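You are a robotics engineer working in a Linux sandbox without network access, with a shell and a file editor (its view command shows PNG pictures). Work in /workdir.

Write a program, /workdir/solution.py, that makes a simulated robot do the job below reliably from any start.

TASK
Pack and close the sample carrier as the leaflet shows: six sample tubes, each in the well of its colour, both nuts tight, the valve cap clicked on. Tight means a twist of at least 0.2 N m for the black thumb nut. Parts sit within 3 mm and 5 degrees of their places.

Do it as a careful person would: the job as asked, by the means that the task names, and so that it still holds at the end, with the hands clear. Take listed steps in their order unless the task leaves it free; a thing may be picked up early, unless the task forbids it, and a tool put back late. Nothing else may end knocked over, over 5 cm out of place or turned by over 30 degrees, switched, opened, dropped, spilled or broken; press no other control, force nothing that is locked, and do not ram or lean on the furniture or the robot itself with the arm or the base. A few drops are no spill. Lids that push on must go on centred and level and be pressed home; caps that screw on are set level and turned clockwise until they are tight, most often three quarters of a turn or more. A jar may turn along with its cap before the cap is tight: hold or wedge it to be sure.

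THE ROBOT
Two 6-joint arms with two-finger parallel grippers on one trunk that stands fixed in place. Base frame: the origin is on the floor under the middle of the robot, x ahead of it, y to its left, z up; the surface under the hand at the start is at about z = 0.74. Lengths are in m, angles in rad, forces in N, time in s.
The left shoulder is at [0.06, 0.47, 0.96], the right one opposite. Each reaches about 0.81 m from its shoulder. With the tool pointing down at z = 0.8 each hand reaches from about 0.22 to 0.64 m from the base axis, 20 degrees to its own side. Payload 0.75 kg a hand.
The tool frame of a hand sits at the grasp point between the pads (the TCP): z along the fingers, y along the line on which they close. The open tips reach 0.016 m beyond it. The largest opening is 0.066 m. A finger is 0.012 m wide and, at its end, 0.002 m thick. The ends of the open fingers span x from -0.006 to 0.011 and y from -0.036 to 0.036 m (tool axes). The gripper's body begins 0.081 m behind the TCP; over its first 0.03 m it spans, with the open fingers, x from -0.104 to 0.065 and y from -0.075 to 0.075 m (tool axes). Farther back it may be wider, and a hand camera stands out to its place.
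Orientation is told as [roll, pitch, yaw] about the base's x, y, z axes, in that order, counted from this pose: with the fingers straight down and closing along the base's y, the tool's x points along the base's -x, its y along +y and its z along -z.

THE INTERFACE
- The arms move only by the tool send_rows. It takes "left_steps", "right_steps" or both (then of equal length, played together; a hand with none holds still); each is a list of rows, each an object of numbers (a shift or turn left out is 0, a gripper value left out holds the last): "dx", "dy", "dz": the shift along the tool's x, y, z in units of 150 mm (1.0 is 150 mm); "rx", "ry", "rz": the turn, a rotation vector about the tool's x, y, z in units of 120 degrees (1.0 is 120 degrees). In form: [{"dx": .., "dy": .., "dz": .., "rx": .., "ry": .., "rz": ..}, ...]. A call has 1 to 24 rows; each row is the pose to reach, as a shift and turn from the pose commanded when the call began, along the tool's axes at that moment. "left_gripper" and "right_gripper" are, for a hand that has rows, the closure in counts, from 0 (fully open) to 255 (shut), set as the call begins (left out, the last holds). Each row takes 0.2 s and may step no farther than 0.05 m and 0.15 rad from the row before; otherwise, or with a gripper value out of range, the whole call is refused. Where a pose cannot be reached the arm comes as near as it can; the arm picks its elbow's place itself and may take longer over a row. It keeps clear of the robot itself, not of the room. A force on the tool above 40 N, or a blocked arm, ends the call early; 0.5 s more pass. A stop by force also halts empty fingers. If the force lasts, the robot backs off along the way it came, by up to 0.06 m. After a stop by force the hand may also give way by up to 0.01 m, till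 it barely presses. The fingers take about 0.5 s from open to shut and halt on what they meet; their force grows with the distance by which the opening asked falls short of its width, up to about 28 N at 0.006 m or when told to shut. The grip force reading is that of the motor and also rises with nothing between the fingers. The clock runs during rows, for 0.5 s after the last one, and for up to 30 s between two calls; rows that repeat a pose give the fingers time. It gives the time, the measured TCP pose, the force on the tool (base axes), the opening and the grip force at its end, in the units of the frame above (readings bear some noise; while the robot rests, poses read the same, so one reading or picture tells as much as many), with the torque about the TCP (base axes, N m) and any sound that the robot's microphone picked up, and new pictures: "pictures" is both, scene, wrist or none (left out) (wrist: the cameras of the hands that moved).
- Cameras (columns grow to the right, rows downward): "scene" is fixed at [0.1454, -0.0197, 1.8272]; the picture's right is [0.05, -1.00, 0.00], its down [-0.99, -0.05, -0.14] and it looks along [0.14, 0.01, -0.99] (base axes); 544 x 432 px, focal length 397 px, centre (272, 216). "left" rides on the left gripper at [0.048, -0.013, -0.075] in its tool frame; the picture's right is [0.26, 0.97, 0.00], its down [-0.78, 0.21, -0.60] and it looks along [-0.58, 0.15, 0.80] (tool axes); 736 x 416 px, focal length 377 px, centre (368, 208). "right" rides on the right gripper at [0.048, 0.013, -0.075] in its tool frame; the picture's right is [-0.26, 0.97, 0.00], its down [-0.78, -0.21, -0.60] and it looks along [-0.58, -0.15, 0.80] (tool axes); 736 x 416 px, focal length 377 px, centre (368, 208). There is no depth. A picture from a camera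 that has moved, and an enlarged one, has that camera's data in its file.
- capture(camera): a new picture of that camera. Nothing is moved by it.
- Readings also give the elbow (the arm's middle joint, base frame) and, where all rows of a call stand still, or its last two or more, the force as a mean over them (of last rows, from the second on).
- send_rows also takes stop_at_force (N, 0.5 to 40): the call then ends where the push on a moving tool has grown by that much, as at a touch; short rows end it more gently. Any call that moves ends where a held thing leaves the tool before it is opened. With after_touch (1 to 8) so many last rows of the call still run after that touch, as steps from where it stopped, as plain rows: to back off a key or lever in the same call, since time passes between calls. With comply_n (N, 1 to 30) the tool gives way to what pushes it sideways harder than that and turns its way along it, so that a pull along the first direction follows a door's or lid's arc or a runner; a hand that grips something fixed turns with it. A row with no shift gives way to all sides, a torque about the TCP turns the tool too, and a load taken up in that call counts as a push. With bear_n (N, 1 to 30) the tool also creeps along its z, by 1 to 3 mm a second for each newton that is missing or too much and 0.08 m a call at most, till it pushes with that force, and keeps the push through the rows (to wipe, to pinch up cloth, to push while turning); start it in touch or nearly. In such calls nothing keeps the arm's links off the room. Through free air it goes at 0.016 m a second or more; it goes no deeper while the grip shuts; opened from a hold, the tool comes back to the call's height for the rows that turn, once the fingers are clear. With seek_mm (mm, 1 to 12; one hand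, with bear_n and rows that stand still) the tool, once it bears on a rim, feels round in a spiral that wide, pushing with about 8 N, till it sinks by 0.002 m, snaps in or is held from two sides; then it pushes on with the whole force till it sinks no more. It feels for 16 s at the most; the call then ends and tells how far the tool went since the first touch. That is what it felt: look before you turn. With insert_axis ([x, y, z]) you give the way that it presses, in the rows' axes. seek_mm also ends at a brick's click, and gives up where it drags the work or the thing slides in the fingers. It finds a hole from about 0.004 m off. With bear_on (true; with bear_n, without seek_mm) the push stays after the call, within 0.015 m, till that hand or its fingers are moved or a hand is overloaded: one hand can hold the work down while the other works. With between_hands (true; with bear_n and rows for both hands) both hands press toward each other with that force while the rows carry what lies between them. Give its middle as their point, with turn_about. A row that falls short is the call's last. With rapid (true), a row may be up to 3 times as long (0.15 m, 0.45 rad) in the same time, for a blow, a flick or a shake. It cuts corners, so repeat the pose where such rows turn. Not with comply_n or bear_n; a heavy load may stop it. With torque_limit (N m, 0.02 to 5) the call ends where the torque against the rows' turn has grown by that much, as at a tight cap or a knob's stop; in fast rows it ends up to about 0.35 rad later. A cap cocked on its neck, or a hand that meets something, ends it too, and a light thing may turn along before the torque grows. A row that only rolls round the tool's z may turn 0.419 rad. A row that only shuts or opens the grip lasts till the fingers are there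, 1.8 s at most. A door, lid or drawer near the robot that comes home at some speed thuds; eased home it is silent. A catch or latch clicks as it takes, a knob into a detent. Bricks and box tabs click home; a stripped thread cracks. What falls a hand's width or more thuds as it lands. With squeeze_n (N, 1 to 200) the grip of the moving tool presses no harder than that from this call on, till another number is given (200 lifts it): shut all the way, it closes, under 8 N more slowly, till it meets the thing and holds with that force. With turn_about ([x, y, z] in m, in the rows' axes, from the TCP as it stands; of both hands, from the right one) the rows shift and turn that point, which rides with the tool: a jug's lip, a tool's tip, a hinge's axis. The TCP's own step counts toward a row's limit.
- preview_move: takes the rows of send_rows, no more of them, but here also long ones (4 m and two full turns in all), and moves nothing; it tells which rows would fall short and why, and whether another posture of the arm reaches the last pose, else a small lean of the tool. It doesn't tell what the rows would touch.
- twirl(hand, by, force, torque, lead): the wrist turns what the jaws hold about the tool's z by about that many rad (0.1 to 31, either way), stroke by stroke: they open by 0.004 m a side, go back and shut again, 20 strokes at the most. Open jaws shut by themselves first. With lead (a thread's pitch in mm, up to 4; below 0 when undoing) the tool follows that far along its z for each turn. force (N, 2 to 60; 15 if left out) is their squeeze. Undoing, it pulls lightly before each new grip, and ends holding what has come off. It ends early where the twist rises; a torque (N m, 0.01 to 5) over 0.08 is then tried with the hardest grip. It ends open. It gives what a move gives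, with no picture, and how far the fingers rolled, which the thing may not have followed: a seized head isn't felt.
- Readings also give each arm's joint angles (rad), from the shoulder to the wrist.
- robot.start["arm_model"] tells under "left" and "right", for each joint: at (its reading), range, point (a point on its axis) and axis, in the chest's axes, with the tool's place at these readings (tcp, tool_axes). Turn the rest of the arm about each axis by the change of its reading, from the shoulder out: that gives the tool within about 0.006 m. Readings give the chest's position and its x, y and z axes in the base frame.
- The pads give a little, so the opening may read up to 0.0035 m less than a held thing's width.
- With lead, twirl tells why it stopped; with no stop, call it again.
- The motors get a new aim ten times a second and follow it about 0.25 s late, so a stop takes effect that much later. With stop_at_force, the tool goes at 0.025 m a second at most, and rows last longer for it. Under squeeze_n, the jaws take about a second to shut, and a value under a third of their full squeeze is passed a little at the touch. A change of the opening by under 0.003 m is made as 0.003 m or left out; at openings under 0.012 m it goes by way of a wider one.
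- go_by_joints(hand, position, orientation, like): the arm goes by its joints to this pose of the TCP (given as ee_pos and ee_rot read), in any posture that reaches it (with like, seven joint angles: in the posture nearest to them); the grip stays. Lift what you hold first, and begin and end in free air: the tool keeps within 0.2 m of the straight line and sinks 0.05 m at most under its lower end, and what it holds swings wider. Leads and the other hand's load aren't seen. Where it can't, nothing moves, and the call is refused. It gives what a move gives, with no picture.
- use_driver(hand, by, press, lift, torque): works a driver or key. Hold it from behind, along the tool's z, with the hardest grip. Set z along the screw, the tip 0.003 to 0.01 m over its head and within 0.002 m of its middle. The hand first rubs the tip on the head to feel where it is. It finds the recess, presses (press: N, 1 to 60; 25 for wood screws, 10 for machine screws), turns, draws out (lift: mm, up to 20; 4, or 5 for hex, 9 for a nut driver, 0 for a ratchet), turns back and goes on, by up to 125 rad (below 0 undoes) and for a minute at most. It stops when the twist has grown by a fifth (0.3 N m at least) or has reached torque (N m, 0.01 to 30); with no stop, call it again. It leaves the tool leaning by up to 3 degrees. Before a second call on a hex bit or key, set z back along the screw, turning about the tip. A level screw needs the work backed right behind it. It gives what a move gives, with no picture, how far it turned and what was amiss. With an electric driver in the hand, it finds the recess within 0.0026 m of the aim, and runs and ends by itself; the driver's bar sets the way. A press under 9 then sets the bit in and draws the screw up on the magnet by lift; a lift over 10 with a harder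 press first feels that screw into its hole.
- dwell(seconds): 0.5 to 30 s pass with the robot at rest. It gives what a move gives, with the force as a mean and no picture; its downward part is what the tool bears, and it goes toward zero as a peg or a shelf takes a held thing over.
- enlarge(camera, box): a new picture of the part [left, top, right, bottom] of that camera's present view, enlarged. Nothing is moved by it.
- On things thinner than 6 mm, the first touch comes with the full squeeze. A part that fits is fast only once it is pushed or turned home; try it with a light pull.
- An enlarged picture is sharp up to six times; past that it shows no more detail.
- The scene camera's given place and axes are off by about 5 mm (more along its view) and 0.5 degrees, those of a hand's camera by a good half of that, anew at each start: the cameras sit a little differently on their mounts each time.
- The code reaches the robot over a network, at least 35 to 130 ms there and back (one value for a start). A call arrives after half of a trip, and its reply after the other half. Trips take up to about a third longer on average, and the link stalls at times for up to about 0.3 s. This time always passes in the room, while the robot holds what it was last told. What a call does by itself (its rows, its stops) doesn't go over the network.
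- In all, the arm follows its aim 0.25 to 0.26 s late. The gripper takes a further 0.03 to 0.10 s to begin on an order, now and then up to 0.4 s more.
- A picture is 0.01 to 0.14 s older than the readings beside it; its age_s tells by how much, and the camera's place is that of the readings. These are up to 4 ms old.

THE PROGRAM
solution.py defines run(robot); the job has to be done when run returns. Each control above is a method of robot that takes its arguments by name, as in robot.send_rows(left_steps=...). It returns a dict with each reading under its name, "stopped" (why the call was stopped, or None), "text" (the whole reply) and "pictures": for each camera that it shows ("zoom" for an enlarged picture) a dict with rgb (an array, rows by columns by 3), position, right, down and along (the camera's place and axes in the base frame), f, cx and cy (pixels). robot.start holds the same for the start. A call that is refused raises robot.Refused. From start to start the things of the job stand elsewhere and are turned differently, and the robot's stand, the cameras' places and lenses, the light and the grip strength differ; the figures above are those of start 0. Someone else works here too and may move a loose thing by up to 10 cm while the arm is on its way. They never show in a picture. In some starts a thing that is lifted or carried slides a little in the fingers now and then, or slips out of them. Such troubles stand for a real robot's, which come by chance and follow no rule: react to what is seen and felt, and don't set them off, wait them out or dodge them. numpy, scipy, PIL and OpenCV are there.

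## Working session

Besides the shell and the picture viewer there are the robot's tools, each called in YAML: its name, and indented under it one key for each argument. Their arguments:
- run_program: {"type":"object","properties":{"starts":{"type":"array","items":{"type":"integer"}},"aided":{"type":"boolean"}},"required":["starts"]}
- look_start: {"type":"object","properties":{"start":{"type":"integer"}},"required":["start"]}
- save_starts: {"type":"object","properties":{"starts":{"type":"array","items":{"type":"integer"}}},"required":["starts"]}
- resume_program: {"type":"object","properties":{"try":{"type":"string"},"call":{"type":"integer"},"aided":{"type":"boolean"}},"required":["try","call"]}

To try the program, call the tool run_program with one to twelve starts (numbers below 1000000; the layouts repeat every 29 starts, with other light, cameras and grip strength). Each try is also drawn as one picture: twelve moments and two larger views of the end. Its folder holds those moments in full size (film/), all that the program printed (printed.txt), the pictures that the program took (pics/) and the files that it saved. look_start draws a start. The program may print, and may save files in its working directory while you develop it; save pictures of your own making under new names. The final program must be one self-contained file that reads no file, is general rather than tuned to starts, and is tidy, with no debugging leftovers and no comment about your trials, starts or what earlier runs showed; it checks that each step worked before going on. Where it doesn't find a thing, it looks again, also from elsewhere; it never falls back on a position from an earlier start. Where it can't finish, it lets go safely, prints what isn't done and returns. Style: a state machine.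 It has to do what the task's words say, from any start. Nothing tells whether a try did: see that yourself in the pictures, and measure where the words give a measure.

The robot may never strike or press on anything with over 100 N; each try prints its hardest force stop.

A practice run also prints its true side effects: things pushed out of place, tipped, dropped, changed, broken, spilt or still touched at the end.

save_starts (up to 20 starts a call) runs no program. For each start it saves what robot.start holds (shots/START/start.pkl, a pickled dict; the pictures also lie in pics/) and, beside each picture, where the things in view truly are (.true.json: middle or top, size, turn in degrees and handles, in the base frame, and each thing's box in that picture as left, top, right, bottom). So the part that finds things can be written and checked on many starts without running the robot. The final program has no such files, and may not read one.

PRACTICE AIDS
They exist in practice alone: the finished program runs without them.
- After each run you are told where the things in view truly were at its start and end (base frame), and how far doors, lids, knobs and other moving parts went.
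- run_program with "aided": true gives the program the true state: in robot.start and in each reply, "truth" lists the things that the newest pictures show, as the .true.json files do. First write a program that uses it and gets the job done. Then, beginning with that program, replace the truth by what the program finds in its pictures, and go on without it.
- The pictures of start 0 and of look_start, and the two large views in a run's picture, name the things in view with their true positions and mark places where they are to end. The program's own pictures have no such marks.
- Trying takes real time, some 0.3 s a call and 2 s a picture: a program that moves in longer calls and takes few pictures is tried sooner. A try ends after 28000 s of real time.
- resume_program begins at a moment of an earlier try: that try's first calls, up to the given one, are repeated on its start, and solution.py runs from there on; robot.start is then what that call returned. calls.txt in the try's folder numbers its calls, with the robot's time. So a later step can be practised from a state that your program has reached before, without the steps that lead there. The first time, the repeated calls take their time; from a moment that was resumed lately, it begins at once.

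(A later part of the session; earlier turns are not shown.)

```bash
        self.face(target, self.arm.heading_to(target) + 15 * DEG * self.arm.sign, 35 * DEG, target[2] + 0.17)

    def survey(self, aside, height):
        """Views along the hand's half of the table, shifted aside."""
        self.arm.grip(FULL_GAP, rows=1)
        views = []
        for pose in survey_poses(self.arm, aside, height):
            self.arm.swing(pose)
            views.append(self.look())
            keep('survey', views[-1], cam=self.arm.side)  # dev
        mark_tints(views)
        return views

    def locate(self, part, window):
        """Finds a part on the table anew in the hand's camera."""
        view = self.look(part.bounds(part.pose, window + 0.005))
        guess = sought(view, part.shape, part.pose, Z * part.height / 2, window)
        fit = refine([view], part.shape, guess, (STANDING.reshape(2, 3) @ abs(guess[:3, :3])).ravel())
        keep('locate', view, name=part.name, fit=fit.pose, guess=part.pose)  # dev
        say('locate', (fit.pose - part.pose)[:3, 3] * 1000, fit.support, fit.count)  # dev
        if fit.support < 0.3:
            part.missed_at.append(part.pose)
            raise Setback(f'the {part.name} is not where it was seen')
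        part.pose = levelled(fit.pose)

    def pick(self, part, take):
        arm, relative = self.arm, inv(part.pose) @ take
        self.face(part.middle, yaw_of(take @ DOWN), 5 * DEG, max(0.885, TABLE + 2 * part.radius + part.height / 2))
        self.locate(part, 0.012)
        arm.grip(part.width + OPEN_BY, rows=1)
        hover = 0.008 + (2 * part.radius if lies(part.pose) else part.height - part.tips)
        self.travel(shift(z=hover) @ part.pose @ relative)
        rough = part.pose
        self.locate(part, 0.003)
        if part.radius > 0.05:
            part.pose = rough
        take = part.pose @ relative
        part.handled = True
        arm.line(take, pace=0.006)
        if np.linalg.norm(arm.miss(Z * PAD)) > 2 * MM:
            arm.trim += 0.7 * (arm.joints(take) - arm.q)
            arm.settle(take, [Z * PAD], 1.5 * MM)
        before = arm.pose
        gap = arm.grip(0, rows=5, squeeze_n=8 if part.name == 'gasket' else 200)
        say('gap', gap * 1000, err(arm))  # dev
        if not part.width - 0.006 < gap < part.width + 0.004:
            raise Setback(f'the {part.name} was not gripped')
        self.part, self.held = part, inv(before) @ part.pose
        self.held[1, 3] = inv(relative)[1, 3]
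        arm.load = part.mass
        arm.line(shift(z=0.03) @ arm.goal, pace=0.008)

    def study_hold(self, views):
        """Measures how the part sits in the fingers."""
        fit = refine(views, self.part.shape, self.carried, HELD)
        [keep('hold', view, name=self.part.name, fit=fit.pose, guess=self.carried) for view in views]  # dev
        say('hold', untwist(inv(self.carried) @ fit.pose) * UNITS, fit.support, fit.count)  # dev
        self.held = inv(self.arm.pose) @ fit.pose

    def aim(self, near, goal):
        """The tool pose close to near that brings the held part to the goal."""
        pose = near @ self.held
        tool = turn(np.cross(pose[:3, 2], goal[:3, 2])) @ near
        if self.part.name == 'bell':
            tool = turn(Z * wrapped(yaw_of(goal) - yaw_of(pose), np.pi)) @ tool
        return shift(*goal[:3, 3] - (tool @ self.held)[:3, 3]) @ tool

    def let_go(self, pose):
        arm, part = self.arm, self.part
        arm.grip(arm.gap + RELEASE_BY + 0.002, rows=3)
        part.pose, self.part, arm.load = pose, None, 0.0
        arm.line(shift(z=0.03) @ arm.goal, pace=0.01)

    def put_down(self, put, goal):
        arm = self.arm
        self.travel(shift(z=0.03) @ self.aim(put, goal))
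        self.study_hold([self.look(self.part.bounds(self.carried, 0.012))])
        put = self.aim(put, goal)
        arm.line(shift(z=0.008) @ put, pace=0.008)
        arm.line(shift(z=-0.002 - arm.miss(0 * Z)[2]) @ put, pace=0.003)
        say('put down', (self.carried - goal)[:3, 3] * 1000)  # dev
        self.let_go(shift(z=goal[2, 3] - self.carried[2, 3]) @ levelled(self.carried))

    def come_free(self):
        """After a setback: notes a lost part, opens empty fingers and rises clear."""
        arm = self.arm
        if self.part and arm.gap < self.part.width - 0.006:
            self.part, arm.load = None, 0.0
        if not self.part and 0.003 < arm.gap < 0.04:
            arm.grip(arm.gap + 0.008, rows=3)
        if arm.astray or arm.pose[2, 3] < TABLE + 0.2:
            arm.back_off(0.04)

    # ------------------------------------------------------------ parts that drop into the base

    def see_base(self, watcher):
        """A picture of the base with the held part over it, and the base's pose as it shows there."""
        base = self.bench.base
        view = watcher.look(np.r_[around(base.place, 0.075 if watcher is self else 0.12, 0, 0.035),
                                  self.part.bounds(self.carried, 0.005)])
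        clear = view.hidden.copy()
        for hull in self.part.hulls(self.carried, 3 * MM):
            view.hide(hull)
        for part in self.bench.packed:
            for hull in part.hulls(part.pose) if part.name != 'gasket' else ():
                view.hide(hull)
        fit = refine([view], base.shape, base.pose, BASE_SLACK, (3, 2, 1.2, 0.7, 0.5))
        keep('base', view, name='base', fit=fit.pose, guess=base.pose, hidden=view.hidden > 0)  # dev
        say('base', watcher.arm.side, untwist(inv(base.pose) @ fit.pose) * UNITS, fit.support, fit.count)  # dev
        view.hidden = clear
        return view, fit

    def line_up(self, put, watchers):
        """Measures the held part against the base; gives the tool's pose for its release."""
        sights = [self.see_base(watcher) for watcher in (*watchers, self)]
        if max(fit.support for _, fit in sights) < 0.2:
            raise Setback('the base is not where it was seen')
        base = sights[0][1].pose
        for view, fit in sights:
            view.pose = base @ inv(fit.pose) @ view.pose
        self.study_hold([view for view, _ in sights])
        self.bench.set_base(base)
        return self.aim(put, self.part.release(base))

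    def seat(self, put, watchers):
        arm, part, base = self.arm, self.part, self.bench.base
        depth = part.entry - (part.release(base.pose)[2, 3] - TABLE)
        put = self.aim(put, part.release(base.pose))
        self.travel(shift(z=depth + 0.012) @ put)
        for _ in range(4):
            put = self.line_up(put, watchers)
            feet = carry(self.held, STUDS if part.name == 'bell' else [0 * Z])
            arm.settle(shift(z=depth + 0.0025) @ put, feet, part.play)
            if part.name == 'gasket':
                return arm.line(shift(z=-0.004) @ put, pace=0.002)
            arm.line(shift(z=depth - 0.006) @ put, pace=0.002)
            say('entering', arm.miss(feet[0]) * 1000, err(arm))  # dev
            if arm.miss(self.held[:3, 3])[2] < 0.004:
                arm.line(shift(z=-0.003) @ put, pace=0.004)
                say('home', arm.miss(feet[0]) * 1000, err(arm))  # dev
                if arm.miss(self.held[:3, 3])[2] < 0.007:
                    return None
            arm.line(shift(z=depth + 0.012) @ put, pace=0.008)
        raise Setback(f'the {part.name} does not go in')

    def sees_home(self, part):
        """Whether the camera shows the part at its place on the base."""
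        home = part.home(self.bench.base.pose)
        view = self.look(part.bounds(home, 0.012))
        shape = flange_shape if part.name == 'bell' else self.bench.shape_among_packed(part)
        fit = refine([view], shape, home, [1.5 * MM, 1.5 * MM, 2 * MM, DEG, DEG, DEG], (3, 2, 1.2, 0.7, 0.5))
        keep('check', view, name=part.name, fit=fit.pose, guess=home)  # dev
        say('CHECK', untwist(inv(home) @ fit.pose) * UNITS, fit.support, fit.count)  # dev
        return fit.support > 0.2 and np.linalg.norm((fit.pose - home)[:3, 3]) < 0.005

    def see_gasket(self):
        """The gasket's pose round the block as against its seat, or None if it is not there."""
        base, gasket = self.bench.base, self.bench['gasket']
        view = self.look(around(base.place, 0.09, 0, 0.06))
        home = gasket.home(refine([view], base.shape, base.pose, BASE_SLACK).pose)
        guesses = [home] + [home @ shift(z=rise) @ turn(axis * rise / 0.07)
                            for rise in (0.005, 0.009) for axis in spokes(np.arange(6) * 60 * DEG)]
        fit = max((refine([view], seated_gasket_shape, guess, [0.5 * MM, 0.5 * MM, 5 * MM, 0.1, 0.1, 0.01]) for guess in guesses),
                  key=lambda fit: fit.support)
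        keep('check', view, name='gasket', fit=fit.pose)  # dev
        say('gasket', (inv(home) @ fit.pose)[2, 3] * 1000, tilt_of(inv(home) @ fit.pose) / DEG, fit.support, fit.count)  # dev
        return inv(home) @ fit.pose if fit.support > 0.3 else None

    def press(self, spot, headings, load=0.0):
        """Pushes down on the spot with the shut fingertips; load is the weight to add."""
        arm = self.arm
        tools = [upright(spot, heading) @ pointing(0, lean) @ shift(z=-TIP) for heading in headings for lean in LEANS]
        tool = min(tools, key=lambda tool: 8 * max(0.2 - arm.margin(tool), 0) + tilt_of(tool @ DOWN))
        arm.grip(0, rows=1)
        self.travel(shift(z=0.02) @ tool)
        arm.line(shift(z=-0.006) @ tool, pace=0.003)
        if load:
            arm.load = -load
            arm.line(arm.goal, arm.goal)
            arm.load = 0.0
        say('pressed', err(arm))  # dev
        arm.line(shift(z=0.03) @ tool)

    # ------------------------------------------------------------ nuts and valve cap

    def see_carrier(self, view, nut):
        """The closed carrier's pose as it shows round the nut's stud."""
        base = self.bench.base
        start = sought(view, carrier_shape, base.pose, nut.station + Z * 0.022, 0.007)
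        fit = max((refine([view], carrier_shape, guess, BASE_SLACK, (3, 2, 1.2, 0.7, 0.5)) for guess in (base.pose, start)),
                  key=lambda fit: fit.support)
        keep('carrier', view, name='carrier', fit=fit.pose)  # dev
        say('carrier', untwist(inv(base.pose) @ fit.pose) * UNITS, fit.support, fit.count)  # dev
        if fit.support < 0.15:
            raise Setback('the carrier is not where it was seen')
        return fit.pose

    def look_past_held(self, points):
        """Studies the hold, and gives the view with the held part blanked out."""
        view = self.look(np.r_[points, self.part.bounds(self.carried, 0.005)])
        self.study_hold([view])
        for hull in self.part.hulls(self.carried):
            view.hide(hull)
        return view

    def set_on_stud(self, put):
        arm, nut = self.arm, self.part
        nut.proud = 0.0
        goal = nut.home(self.bench.base.pose)
        for _ in range(4):
            self.travel(shift(z=0.035) @ self.aim(put, goal))
            view = self.look_past_held(around(goal[:3, 3], 0.04, 0.014, 0.01))
            guess = nut.home(self.see_carrier(view, nut))
            stud = refine([view], stud_shape, guess, [MM, MM, 0.1 * MM, 0.001, 0.001, 0.001], (1.2, 0.7, 0.5, 0.3))
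            say('stud', (stud.pose - guess)[:3, 3] * 1000, stud.support)  # dev
            goal = shift(*stud.pose[:2, 3], goal[2, 3])
            put = self.aim(put, goal)
            arm.settle(shift(z=0.0115) @ put, [self.held[:3, 3]], nut.play)
            arm.line(shift(z=0.002) @ put, pace=0.002)
            say('on', (self.carried - goal)[:3, 3] * 1000)  # dev
            if self.carried[2, 3] - goal[2, 3] < 0.0075:
                nut.proud = 0.0057
                return
        raise Setback(f'the {nut.name} does not go onto its stud')

    def see_nut(self, nut):
        """Finds a nut on its stud; gives how far above the flange it shows."""
        view = self.look(around(nut.place, 0.04, 0.014, 0.02))
        fit = refine([view], nut.shape, sought(view, nut.shape, nut.pose, Z * 0.01, 0.01), STANDING)
        keep('nut', view, name=nut.name, fit=fit.pose)  # dev
        if fit.support < 0.4:
            raise Setback(f'the {nut.name} is not on its stud')
        say('nut', (fit.pose - nut.pose)[:3, 3] * 1000, fit.support)  # dev
        nut.pose = shift(*fit.pose[:2, 3], nut.place[2])
        for hull in nut.hulls(fit.pose):
            view.hide(hull)
        carrier = self.see_carrier(view, nut)
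        seat, middle = carrier @ shift(*nut.station + Z * nut.seat), carry(fit.pose, Z * 0.01)
        (aside, nearer), _, _, _ = np.linalg.lstsq(np.c_[Z, view.eye - middle], middle - carry(seat, Z * 0.01), rcond=None)
        say('proud', aside * 1000, nut.proud * 1000)  # dev
        return aside

    def screw(self, nut, strokes, torque, most):
        """Turns the nut clockwise by at most that angle; gives the angle and whether the torque was reached."""
        arm, turned = self.arm, 0.0
        arm.grip(NUT_GAP, rows=1, squeeze_n=200)
        self.travel(shift(z=0.03) @ tool_on(nut, nut.place, strokes.heading, strokes.lean))
        self.see_nut(nut)
        top = tool_on(nut, nut.place - 2.5 * MM * Z, strokes.heading, strokes.lean)
        arm.line(top, pace=0.006)
        while turned < most:
            arc = [spun(top, -strokes.arc * share, nut.place) for share in np.linspace(0, 1, 9)[1:]]
            try:
                arm.send(arm.aims_for([arm.joints(top)] * 3 + arm.straight(top, arc, 0.01)), 0, torque_limit=torque)
            except Stopped as stop:
                turned += wrapped(yaw_of(top @ inv(arm.pose)))
                say('stop', str(stop)[:60], turned / DEG, arm.gap * 1000)  # dev
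                arm.grip(NUT_GAP, rows=3)
                arm.back_off(0.03)
                return turned, 'torque' in str(stop)
            turned += strokes.arc
            slipped = arm.gap < nut.width - 0.004
            sunk = min(nut.proud, PITCH * strokes.arc / (2 * np.pi))
            aside = 0 if slipped else carry(inv(arm.pose), nut.place + Z * 0.008)[1]
            nut.proud -= sunk
            nut.pose = shift(*-0.5 * aside * arm.pose[:2, 1], -sunk) @ nut.pose
            top = tool_on(nut, nut.place - 2.5 * MM * Z, strokes.heading, strokes.lean)
            back = [spun(top, -strokes.arc * share, nut.place) for share in (0.75, 0.5, 0.25, 0)]
            arm.send(arm.aims_for([arm.joints(arm.goal)] * 2 + arm.straight(arm.goal, back, 0.01)), NUT_GAP)
            if slipped:
                say('slipped', turned / DEG)  # dev
                break
        arm.line(shift(z=0.03) @ arm.goal, pace=0.01)
        return turned, False

    def tow(self, nut, path):
        """Drags the carrier by the nut; the soft arm trails, so it is sent on by what it falls short."""
        arm = self.arm
        arm.grip(NUT_GAP, rows=1, squeeze_n=200)
        self.travel(shift(z=0.033) @ path[0])
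        before = nut.place.copy()
        self.see_nut(nut)
        path = [shift(*nut.place - before) @ pose for pose in path]
        arm.line(path[0], pace=0.006)
        arm.grip(0)
        arm.line(*path[1:], pace=0.008)
        arm.line(shift(*np.clip(-arm.miss(0 * Z)[:2], -0.03, 0.03)) @ arm.goal, pace=0.005)
        say('towed', (arm.pose - path[-1])[:3, 3] * 1000, arm.gap * 1000)  # dev
        arm.line(shift(z=path[-1][2, 3] - arm.pose[2, 3]) @ arm.pose, pace=0.008)
        arm.grip(NUT_GAP + 0.003)
        arm.line(shift(z=0.04) @ arm.goal, pace=0.01)
        self.bench.set_base(path[-1] @ inv(path[0]) @ self.bench.base.pose)

    def click_on(self, put):
        """Pushes the held cap onto the valve's stem; tells whether it was heard to click."""
        arm, cap, bell = self.arm, self.part, self.bench['bell']
        goal = cap.home(self.bench.base.pose)
        for _ in range(4):
            self.travel(shift(z=0.035) @ self.aim(put, goal))
            view = self.look_past_held(around(goal[:3, 3], 0.025, 0.025, 0.01))
            start = sought(view, knob_shape, bell.pose, Z * 0.111, 0.007)
            knob = refine([view], knob_shape, start, [4 * MM, 4 * MM, 0.3 * MM, 0.001, 0.001, 0.001])
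            keep('knob', view, name='knob', fit=knob.pose)  # dev
            say('knob', (knob.pose - bell.pose)[:3, 3] * 1000, knob.support, knob.count)  # dev
            goal = shift(*carry(knob.pose, Z * 0.111))
            put = self.aim(put, goal)
            arm.settle(shift(z=0.0125) @ put, [self.held[:3, 3]], cap.play)
            clicks = arm.link.clicks
            arm.line(put, pace=0.002)
            say('on', (self.carried - goal)[:3, 3] * 1000)  # dev
            if self.carried[2, 3] - goal[2, 3] < 0.007:
                for load in (1.0, 1.5, 2.0):
                    if arm.link.clicks == clicks:
                        arm.load = -load
                        arm.line(put, put)
                        say('push', load, (self.carried - goal)[:3, 3] * 1000, arm.link.clicks - clicks)  # dev
                arm.load = 0.0
                arm.line(put)
                return arm.link.clicks > clicks
        raise Setback('the valve cap does not go onto its stem')
EOF
python3 - <<'EOF'
def sub(f,a,b):
    s=open(f).read(); assert a in s,(f,a); open(f,'w').write(s.replace(a,b,1))
B='/workdir/src/b_arm.py'
sub(B,'''    def send(self, aims, **options):
        """Plays poses (as the readings would give them) as rows."""
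''','''    def send(self, aims, gap=None, **options):
        """Plays poses (as the readings would give them) as rows, with the fingers going to that gap."""
        if gap is not None:
            options[self.side + '_gripper'] = int(round(255 * np.clip(1 - gap / FULL_GAP, 0, 1)))
''')
sub(B,'''        options[self.side + '_gripper'] = int(round(255 * np.clip(1 - gap / FULL_GAP, 0, 1)))
        self.send([self.ordered] * rows, **options)''','''        self.send([self.ordered] * rows, gap, **options)''')
sub(B,'''    def line(self, *poses, pace=0.02, **options):
        self.send(self.aims_for(self.straight(self.goal, poses, pace)), **options)''','''    def line(self, *poses, pace=0.02):
        self.send(self.aims_for(self.straight(self.goal, poses, pace)))''')
sub('/workdir/src/d_parts.py','''TUBE_POSTS =''','''def seated_gasket_shape(eye):
    return in_sight(eye, [band(eye, 0.0598, 0.0005, 0.0055, 'green', 'top bottom')], [post(0.051, -0.01, 0.008)])


TUBE_POSTS =''')
EOF
cat > src/i_job.py <<'EOF'


# ---------------------------------------------------------------- the job

class State(Enum):
    FIND_BASE = auto()
    CALIBRATE = auto()
    SURVEY = auto()
    CHOOSE = auto()
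    SHIFT = auto()
    PICK = auto()
    SEAT = auto()
    PRESS_GASKET = auto()
    SET_NUT = auto()
    RUN_DOWN = auto()
    TOW = auto()
    TIGHTEN = auto()
    CLICK_CAP = auto()
    CHECK = auto()
    RECOVER = auto()
    DONE = auto()


SURVEY_ROWS = ((0.0, 1.07), (-0.08, 1.03), (0.09, 1.03))
RING_COLOURS = np.array([(200, 30, 30), (230, 200, 30), (30, 140, 50), (30, 70, 200), (230, 230, 230), (240, 130, 20)])
MOST_SETBACKS = 16


class Job:
    """The state machine: each state is the method of its name, which gives the next state."""

    def __init__(self, robot):
        link = Link(robot)
        self.arms = {side: Arm(link, side) for side in ('left', 'right')}
        self.eyes, self.bench = Eyes(link, self.arms), Bench()
        self.hands = {side: Hand(arm, self.eyes, self.bench) for side, arm in self.arms.items()}
        self.left, self.right = self.hands.values()
        self.calibrated = self.tight = False
        self.part = self.plan = None
        self.strokes = {}
        self.tally = Counter()

    def run(self, state=State.FIND_BASE):
        try:
            while state is not State.DONE:
                entered(self, state)  # dev
                try:
                    state = getattr(self, state.name.lower())()
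                except Setback as setback:
                    print(f'Setback in {state.name}: {setback}')
                    self.tally['setbacks'] += 1
                    if self.tally['setbacks'] > MOST_SETBACKS:
                        raise GiveUp('too many setbacks')
                    state = State.RECOVER
        except GiveUp as reason:
            print('Giving up:', reason)
        self.finish()

    def finish(self):
        for hand in self.hands.values():
            try:
                self.empty(hand)
            except Setback as setback:
                print(f'The {hand.arm.side} hand could not withdraw: {setback}')
        undone = [f'the {part.name} is not packed' for part in self.bench.unpacked] + ['the nuts are not tight'] * (not self.tight)
        print('Not done: ' + ', '.join(undone) if undone else 'The carrier is packed and closed.')

    def working(self, arm):
        """The hand of that arm, with the other one out of its way."""
        for hand in self.hands.values():
            if hand.arm is not arm:
                hand.park()
        return self.hands[arm.side]

    def empty(self, hand):
        """Frees the hand, sets down what it holds and parks it."""
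        hand.come_free()
        if hand.part:
            part, held = hand.part, hand.held
            goals = [upright(spot, heading) for spot in free_spots(self.bench, part) for heading in HEADINGS]
            costs = [Site(self.bench, part, goal, part.width + RELEASE_BY).cost(hand.arm, goal @ inv(held), 0.05) for goal in goals]
            if min(costs, default=np.inf) == np.inf:
                raise Setback(f'there is no room to set the {part.name} down')
            goal = goals[np.argmin(costs)]
            hand.put_down(goal @ inv(held), goal)
        hand.park()

    # ------------------------------------------------------------ learning where things are

    def find_base(self):
        for hand in self.hands.values():
            hand.arm.jump(hand.rest)
        self.eyes.sights.clear()
        base, views = self.bench.base, []
        for aside, height in SURVEY_ROWS:
            views += self.left.survey(aside - 0.15, height)
            worth, pose = Survey(views).seek(base, MARKS['base'], base.shape)
            say('base', worth, pose is not None and (pose[:2, 3] * 1000, yaw_of(pose) / DEG))  # dev
            if worth > 0.5:
                self.bench.set_base(pose)
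                return State.CALIBRATE
        raise GiveUp('the base was not found')

    def calibrate(self):
        base, likeness = self.bench.base.pose, np.zeros((6, 6))
        rims = WELLS[:, None] + Z * 0.0334 + 0.016 * spokes(np.arange(24) * 15 * DEG)
        for arm, count in ((self.left.arm, 10), (self.right.arm, 6)):
            seen = 0
            for pose in viewpoints(arm, carry(base, Z * BLOCK_TOP), count):
                arm.swing(pose)
                view, wells = self.eyes.sight(arm, base, 0.045 if seen < 3 else 0.012)
                if wells is not None:
                    seen += 1
                    colours = np.median(sample(view.rgb, view.pixels(carry(wells, rims))), 1)
                    likeness += unit(RING_COLOURS) @ unit(colours).T
                    if seen in (1, 2, 3, 6):
                        base = self.eyes.calibrate(base)[0]
            arm.swing(self.hands[arm.side].rest)
            if seen < count - 2:
                raise Setback(f'the {arm.side} camera saw too little of the wells')
            base, misfits = self.eyes.calibrate(base)
        say('misfits', misfits.mean(), misfits.max(), base[:2, 3] * 1000, yaw_of(base) / DEG)  # dev
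        if np.median(misfits) > 2.5:
            raise Setback('the sights of the wells disagree')
        for colour, well in zip(COLOURS, linear_sum_assignment(-likeness)[1]):
            self.bench[f'{colour} tube'].station = WELLS[well]
        self.bench.set_base(base)
        self.bench.leaflet = base[0, 3] + 0.13
        self.calibrated = True
        return State.SURVEY

    def survey(self):
        """Looks over the table, and again from elsewhere while something does not show well."""
        views = []
        for aside, height in SURVEY_ROWS:
            for hand in self.hands.values():
                views += hand.survey(aside, height)
                hand.arm.swing(hand.rest)
            worths = self.find_things(Survey(views))
            say('survey', {name: round(float(worth), 2) for name, worth in worths.items() if worth < 0.75}, audit(self))  # dev
            if min(worths.values()) > 0.58:
                break
        if worths['base'] < 0.45:
            raise GiveUp('the base was not found again')
        return State.CHOOSE

    def find_things(self, survey):
        """Notes the poses of all loose things; gives how well those show that are still needed."""
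        bench, base, worths = self.bench, self.bench.base, {}
        worths['base'], pose = survey.seek(base, MARKS['base'][2:], plate_shape)
        if pose is not None:
            pose = spun(pose, np.pi * round(wrapped(yaw_of(base.pose) - yaw_of(pose)) / np.pi))
            if abs(carry(pose, STUDS) - carry(base.pose, STUDS)).max() > 0.003:
                bench.set_base(pose)
        for part in (base, *bench.packed):
            survey.account_for(part)

        def foot(place):
            if part.name == 'gasket':
                return 0.01 * (survey.share(place, 0.008, ring(10, 20, 30, 40), 'grey blue dark') > 0.1)
            racked = part.name.endswith('tube') and bench['holder'].pose is not None
            return 0.004 * (racked and clearance(place[None], bench['holder'].posts_at(bench['holder'].pose)) < -0.005)

        for name, marks in MARKS.items():
            part = bench[name]
            if part is not base and not part.packed:
                worth, pose = survey.seek(part, marks, part.shape, foot)
                part.pose = pose if worth > 0.45 else None
                if part.seat:
                    worths[name] = worth
                if part.pose is not None:
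                    survey.account_for(part)
        gasket = bench['gasket']
        if not gasket.packed and gasket.pose is not None and gasket.place[2] > TABLE + 0.005:
            bench['gasket rest'].pose = shift(*gasket.place[:2], TABLE)
        return worths

    # ------------------------------------------------------------ deciding what comes next

    def choose(self):
        bench = self.bench
        first, second = bench.nuts
        if first.packed and first.proud > 0.002 and not second.packed:
            return State.RUN_DOWN
        if second.packed and not self.tight:
            return State.TIGHTEN
        if not bench.unpacked:
            return State.DONE
        part = bench.unpacked[0]
        if part is first:
            self.assign_nuts()
        elif part is second and not self.plan_strokes(second):
            return State.TOW
        parts = [other for other in bench.unpacked if other is part or other.name.endswith('tube') and part.name.endswith('tube')]
        for self.part in sorted((part for part in parts if part.pose is not None), key=lambda part: -part.place[1]):
            state = self.plan_for(self.part)
            if state:
                return state
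        raise Setback(f'the {part.name} was not found' if part.pose is None else f'no hand can get at the {part.name}')

    def assign_nuts(self):
        """The nut and the stud nearer to the left arm come first."""
        bench, shoulder = self.bench, self.left.arm.shoulder
        poses = sorted((nut.pose for nut in bench.nuts), key=lambda pose: 9 if pose is None else flat(pose[:3, 3] - shoulder))
        studs = sorted(STUDS, key=lambda stud: flat(carry(bench.base.pose, stud) - shoulder))
        for nut, pose, stud in zip(bench.nuts, poses, studs):
            nut.pose, nut.station = pose, stud

    def plan_strokes(self, nut):
        home = nut.home(self.bench.base.pose)
        self.strokes[nut] = cheapest(plan_strokes(self.bench, arm, nut, home) for arm in self.arms.values())
        say('strokes', self.strokes[nut] and (self.strokes[nut].arm.side, np.array([self.strokes[nut].lean, self.strokes[nut].arc]) / DEG))  # dev
        return self.strokes[nut]

    def plan_for(self, part):
        """Plans to pack the part, or first to stand it up or hand it over by way of the table; gives the state for that."""
        bench, arms = self.bench, list(self.arms.values())
        spots = free_spots(bench, part)
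        if lies(part.pose):
            self.plan = cheapest(plan_righting(bench, arm, part, spot) for arm in arms for spot in spots[:3])
            return self.plan and State.SHIFT
        part.proud = 0.0
        goal, packers = part.release(bench.base.pose), arms if part in bench.nuts else arms[:1]
        direct = cheapest(plan_move(bench, arm, part, goal) for arm in packers)
        self.plan, state, cost = direct, direct and State.PICK, direct.cost if direct else np.inf
        here = part.pose
        for spot in spots:
            if cost < 2.5 or state is State.SHIFT and cost < 5:
                break
            there = upright(spot, yaw_of(here))
            over = cheapest(plan_move(bench, arm, part, there) for arm in arms)
            part.pose = there
            onward = over and cheapest(plan_move(bench, arm, part, goal) for arm in packers)
            part.pose = here
            if onward and max(over.cost, onward.cost) + 0.7 < cost:
                self.plan, state, cost = over, State.SHIFT, max(over.cost, onward.cost) + 0.7
        say('plan', state, self.plan and (self.plan.arm.side, round(tilt_of(self.plan.take @ DOWN) / DEG)), cost)  # dev
        return state

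    # ------------------------------------------------------------ moving parts

    def shift(self):
        self.tally[self.part] += 1
        if self.tally[self.part] > 8:
            raise GiveUp(f'the {self.part.name} cannot be brought within reach')
        hand = self.working(self.plan.arm)
        hand.pick(self.part, self.plan.take)
        hand.put_down(self.plan.put, self.plan.goal)
        return State.CHOOSE

    @property
    def watchers(self):
        """The big parts hide their places from the hand that holds them."""
        return [self.right] if self.part.name in ('gasket', 'bell') else []

    def pick(self):
        hand = self.working(self.plan.arm)
        for watcher in self.watchers:
            watcher.watch(self.bench.base.place + Z * 0.03)
        hand.pick(self.part, self.plan.take)
        return State.SET_NUT if self.part in self.bench.nuts else State.CLICK_CAP if self.part.name == 'valve cap' else State.SEAT

    def seat(self):
        self.left.seat(self.plan.put, self.watchers)
        self.left.let_go(self.part.home(self.bench.base.pose))
        return State.PRESS_GASKET if self.part.name == 'gasket' else State.CHECK

    def press_gasket(self):
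        for _ in range(6):
            askew = self.right.see_gasket()
            if askew is None:
                break
            if askew[2, 3] + GASKET_WALL * tilt_of(askew) < 0.003:
                self.part.packed = True
                return State.CHOOSE
            base = self.bench.base
            high_side = yaw_of(base.pose) + bearing(-askew[:3, 2])
            spot = base.place + 0.0585 * spokes(high_side) + Z * (PLATE_TOP + 0.008)
            self.left.press(spot, high_side + np.array([90, -90]) * DEG)
        raise Setback('the gasket is not on its seat')

    def check(self):
        hand = self.hands[self.plan.arm.side]
        if not any(watcher.sees_home(self.part) for watcher in (*self.watchers, hand)):
            hand.face(self.part.middle, hand.arm.heading_to(self.part.place), 10 * DEG, self.part.middle[2] + 0.13)
            if not hand.sees_home(self.part):
                raise Setback(f'the {self.part.name} is not at its place')
        self.part.packed = True
        return State.CHOOSE

    # ------------------------------------------------------------ closing the carrier

    def set_nut(self):
        hand = self.hands[self.plan.arm.side]
        hand.set_on_stud(self.plan.put)
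        hand.let_go(shift(*hand.carried[:2, 3], self.part.home(self.bench.base.pose)[2, 3]))
        self.part.packed = True
        return State.CHOOSE

    def screw(self, nut, torque, most):
        strokes = self.strokes.get(nut) or self.plan_strokes(nut)
        if not strokes:
            raise GiveUp(f'no hand can turn the {nut.name}')
        return self.working(strokes.arm).screw(nut, strokes, torque, most)

    def run_down(self):
        """The first nut stays a turn short of tight, so that the bell is drawn down level."""
        nut = self.bench.nuts[0]
        if self.screw(nut, 0.2, 2 * np.pi * (nut.proud - 0.0012) / PITCH)[1]:
            nut.proud -= 0.001
        return State.CHOOSE

    def tow(self):
        self.tally['tows'] += 1
        nut = self.bench.nuts[0]
        plan = plan_tow(self.bench, self.left.arm, self.arms.values(), nut)
        if not plan or self.tally['tows'] > 4:
            raise GiveUp('the second stud is out of reach')
        self.strokes.clear()
        self.working(plan.arm).tow(nut, plan.path)
        self.left.park()
        return State.SURVEY

    def tighten(self):
        """Turns the nuts in turn until neither gives to the torque, then tries each a little harder."""
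        nuts, firm = self.bench.nuts[::-1], set()
        for bout in range(16):
            nut = nuts[bout % 2]
            turned, reached = self.screw(nut, 0.21, 2 * np.pi * (nut.proud / PITCH + 2.5))
            say('bout', nut.name, turned / DEG, reached)  # dev
            firm = set() if not reached else firm | {nut} if turned < 20 * DEG else {nut}
            if len(firm) == 2 and turned < 20 * DEG and bout > 1:
                break
        else:
            raise Setback('the nuts do not come tight')
        for nut in nuts:
            turned, reached = self.screw(nut, 0.26, DEG)
            say('harder', nut.name, turned / DEG, reached)  # dev
        self.tight = True
        self.follow_nuts()
        return State.CHOOSE

    def follow_nuts(self):
        """The carrier shifts a little under the strokes; its nuts tell where it is now."""
        first, second = self.bench.nuts
        yaw = bearing(first.place - second.place) - bearing(first.station)
        self.bench.set_base(upright((first.place + second.place) / 2, yaw))

    def click_cap(self):
        hand, cap = self.left, self.part
        clicked = hand.click_on(self.plan.put)
        hand.let_go(shift(*hand.carried[:2, 3], cap.home(self.bench.base.pose)[2, 3]))
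        for load in (1.5, 2.5):
            if not clicked:
                clicks = hand.arm.link.clicks
                hand.press(cap.place + Z * cap.height, HEADINGS, load)
                clicked = hand.arm.link.clicks > clicks
        return State.CHECK

    def recover(self):
        if not self.calibrated:
            return State.FIND_BASE
        for hand in self.hands.values():
            self.empty(hand)
        return State.SURVEY


def run(robot):
    Job(robot).run()
EOF
python3 - <<'EOF'
s=open('/workdir/src/h_find.py').read()
s=s.replace("class Survey:","MARKS = standing_marks()\n\n\nclass Survey:")
open('/workdir/src/h_find.py','w').write(s)
EOF
cat > exp/dev2.py <<'EOF'


import pickle,time,os
np.set_printoptions(precision=1,suppress=True,linewidth=200)
LOG=[]; UNITS=np.repeat([1000,1/DEG],3); DEV=dict(t=0,calls=0,truth={},job=None,n=0); TXT=[]
def fmt(a): return '%.2f'%a if isinstance(a,(float,np.floating)) else str(a)
def say(*a): TXT.append('  '+' '.join(map(fmt,a)))
def keep(tag,view=None,**k):
    if view is not None:
        k.setdefault('hidden',view.hidden>0); k['hidden']=np.packbits(k['hidden'])
        k.update(jpg=cv2.imencode('.jpg',np.clip(view.rgb,0,255).astype(np.uint8)[...,::-1],[1,95,cv2.IMWRITE_JPEG_SAMPLING_FACTOR,cv2.IMWRITE_JPEG_SAMPLING_FACTOR_444])[1],bgr=1,f=view.f,c=view.centre+.5,pose=view.pose.copy())
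    TXT.append('  #%d %s'%(len(LOG),tag)) if tag not in('survey','sight') else 0
    LOG.append(dict(tag=tag,t=DEV['t'],**k))
def err(a): return np.r_[(a.pose[:3,3]-a.goal[:3,3])*1000,untwist(a.pose@inv(a.goal))[3:]/DEG]
def spy(name,r):
    DEV['calls']+=1; DEV['t']=r.get('time_s',DEV['t'])
    for l in r['text'].split('\n'):
        if 'heard' in l: say(l)
def audit(job): return ' '.join('%s:%d,%d%s'%(n.replace(' tube','').replace(' ',''),*(p.place[:2]*1000),'L'*int(lies(p.pose))) if p.pose is not None else n+':None' for n,p in job.bench.items() if not p.packed)
def snapshot(job,state):
    d=lambda o,*skip:{k:v for k,v in o.__dict__.items() if k not in skip}
    plan=job.plan and dict(d(job.plan,'arm'),arm=job.plan.arm.side)
    return pickle.dumps(dict(state=state.name,arms={s:d(a,'link') for s,a in job.arms.items()},parts={n:d(p,'shape','posts','width','tips','seat','entry','play','mass') for n,p in job.bench.items()},leaflet=job.bench.leaflet,
      hands={s:(h.part and h.part.name,h.held) for s,h in job.hands.items()},plan=plan,part=job.part and job.part.name,flags=(job.calibrated,job.tight),gains=job.eyes.gains))
def entered(job,state):
    DEV['job']=job; TXT.append('%s %s t=%.0f call=%d cpu=%.0f'%(state.name,job.part.name if job.part else '',DEV['t'],DEV['calls'],time.process_time()))
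    LOG.append(dict(tag='state',calls=DEV['calls'],t=DEV['t'],snap=snapshot(job,state)))
RESUME=None
_print=print
def print(*a): TXT.append(' '.join(map(str,a))); _print('t=%.0f'%DEV['t'],*a)
def run(robot):
    try:
        if RESUME and robot.start['time_s']>1:
            old=pickle.load(open(f'/workdir/runs/{RESUME}/log.pkl','rb')); e=min((e for e in old if e['tag']=='state'),key=lambda e:(abs(e['t']-robot.start['time_s']),-e['calls'])); st=pickle.loads(e['snap'])
            if not robot.start.get('left_ee_pos'): robot.start=robot.dwell(seconds=.5)
            robot.start=dict(robot.start,pictures=old[0]['pics']); LOG.append(old[0]); job=Job(robot); DEV.update(calls=e['calls'],t=e['t'])
            for s,a in job.arms.items(): a.__dict__.update(st['arms'][s])
            for n,p in job.bench.items(): p.__dict__.update(st['parts'][n])
            for s,h in job.hands.items(): h.part,h.held=st['hands'][s][0] and job.bench[st['hands'][s][0]],st['hands'][s][1]
            job.bench.leaflet=st['leaflet']; job.part=st['part'] and job.bench[st['part']]; job.calibrated,job.tight=st['flags']
            if st['plan']: job.plan=Plan(**dict(st['plan'],arm=job.arms[st['plan']['arm']]))
            job.run(State[st['state']])
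        else:
            LOG.append(dict(tag='pics',pics={k:v for k,v in robot.start['pictures'].items() if k!='scene'})); Job(robot).run()
    finally:
        open('trace.txt','w').write('\n'.join(TXT)+'\n'); pickle.dump(LOG,open('log.pkl','wb'))
EOF
cat > mk.sh <<'EOF'
# sh mk.sh [resume-run]  : development build
cat src/[a-i]_*.py exp/dev2.py > solution.py
[ -n "$1" ] && sed -i "s/^RESUME=None/RESUME='$1'/" solution.py
python3 -m py_compile solution.py
EOF
sh mk.sh; python3 -m pyflakes solution.py 2>&1 | head; wc -l solution.py
```

```text
python3.13: No module named pyflakes
2204 solution.py
```

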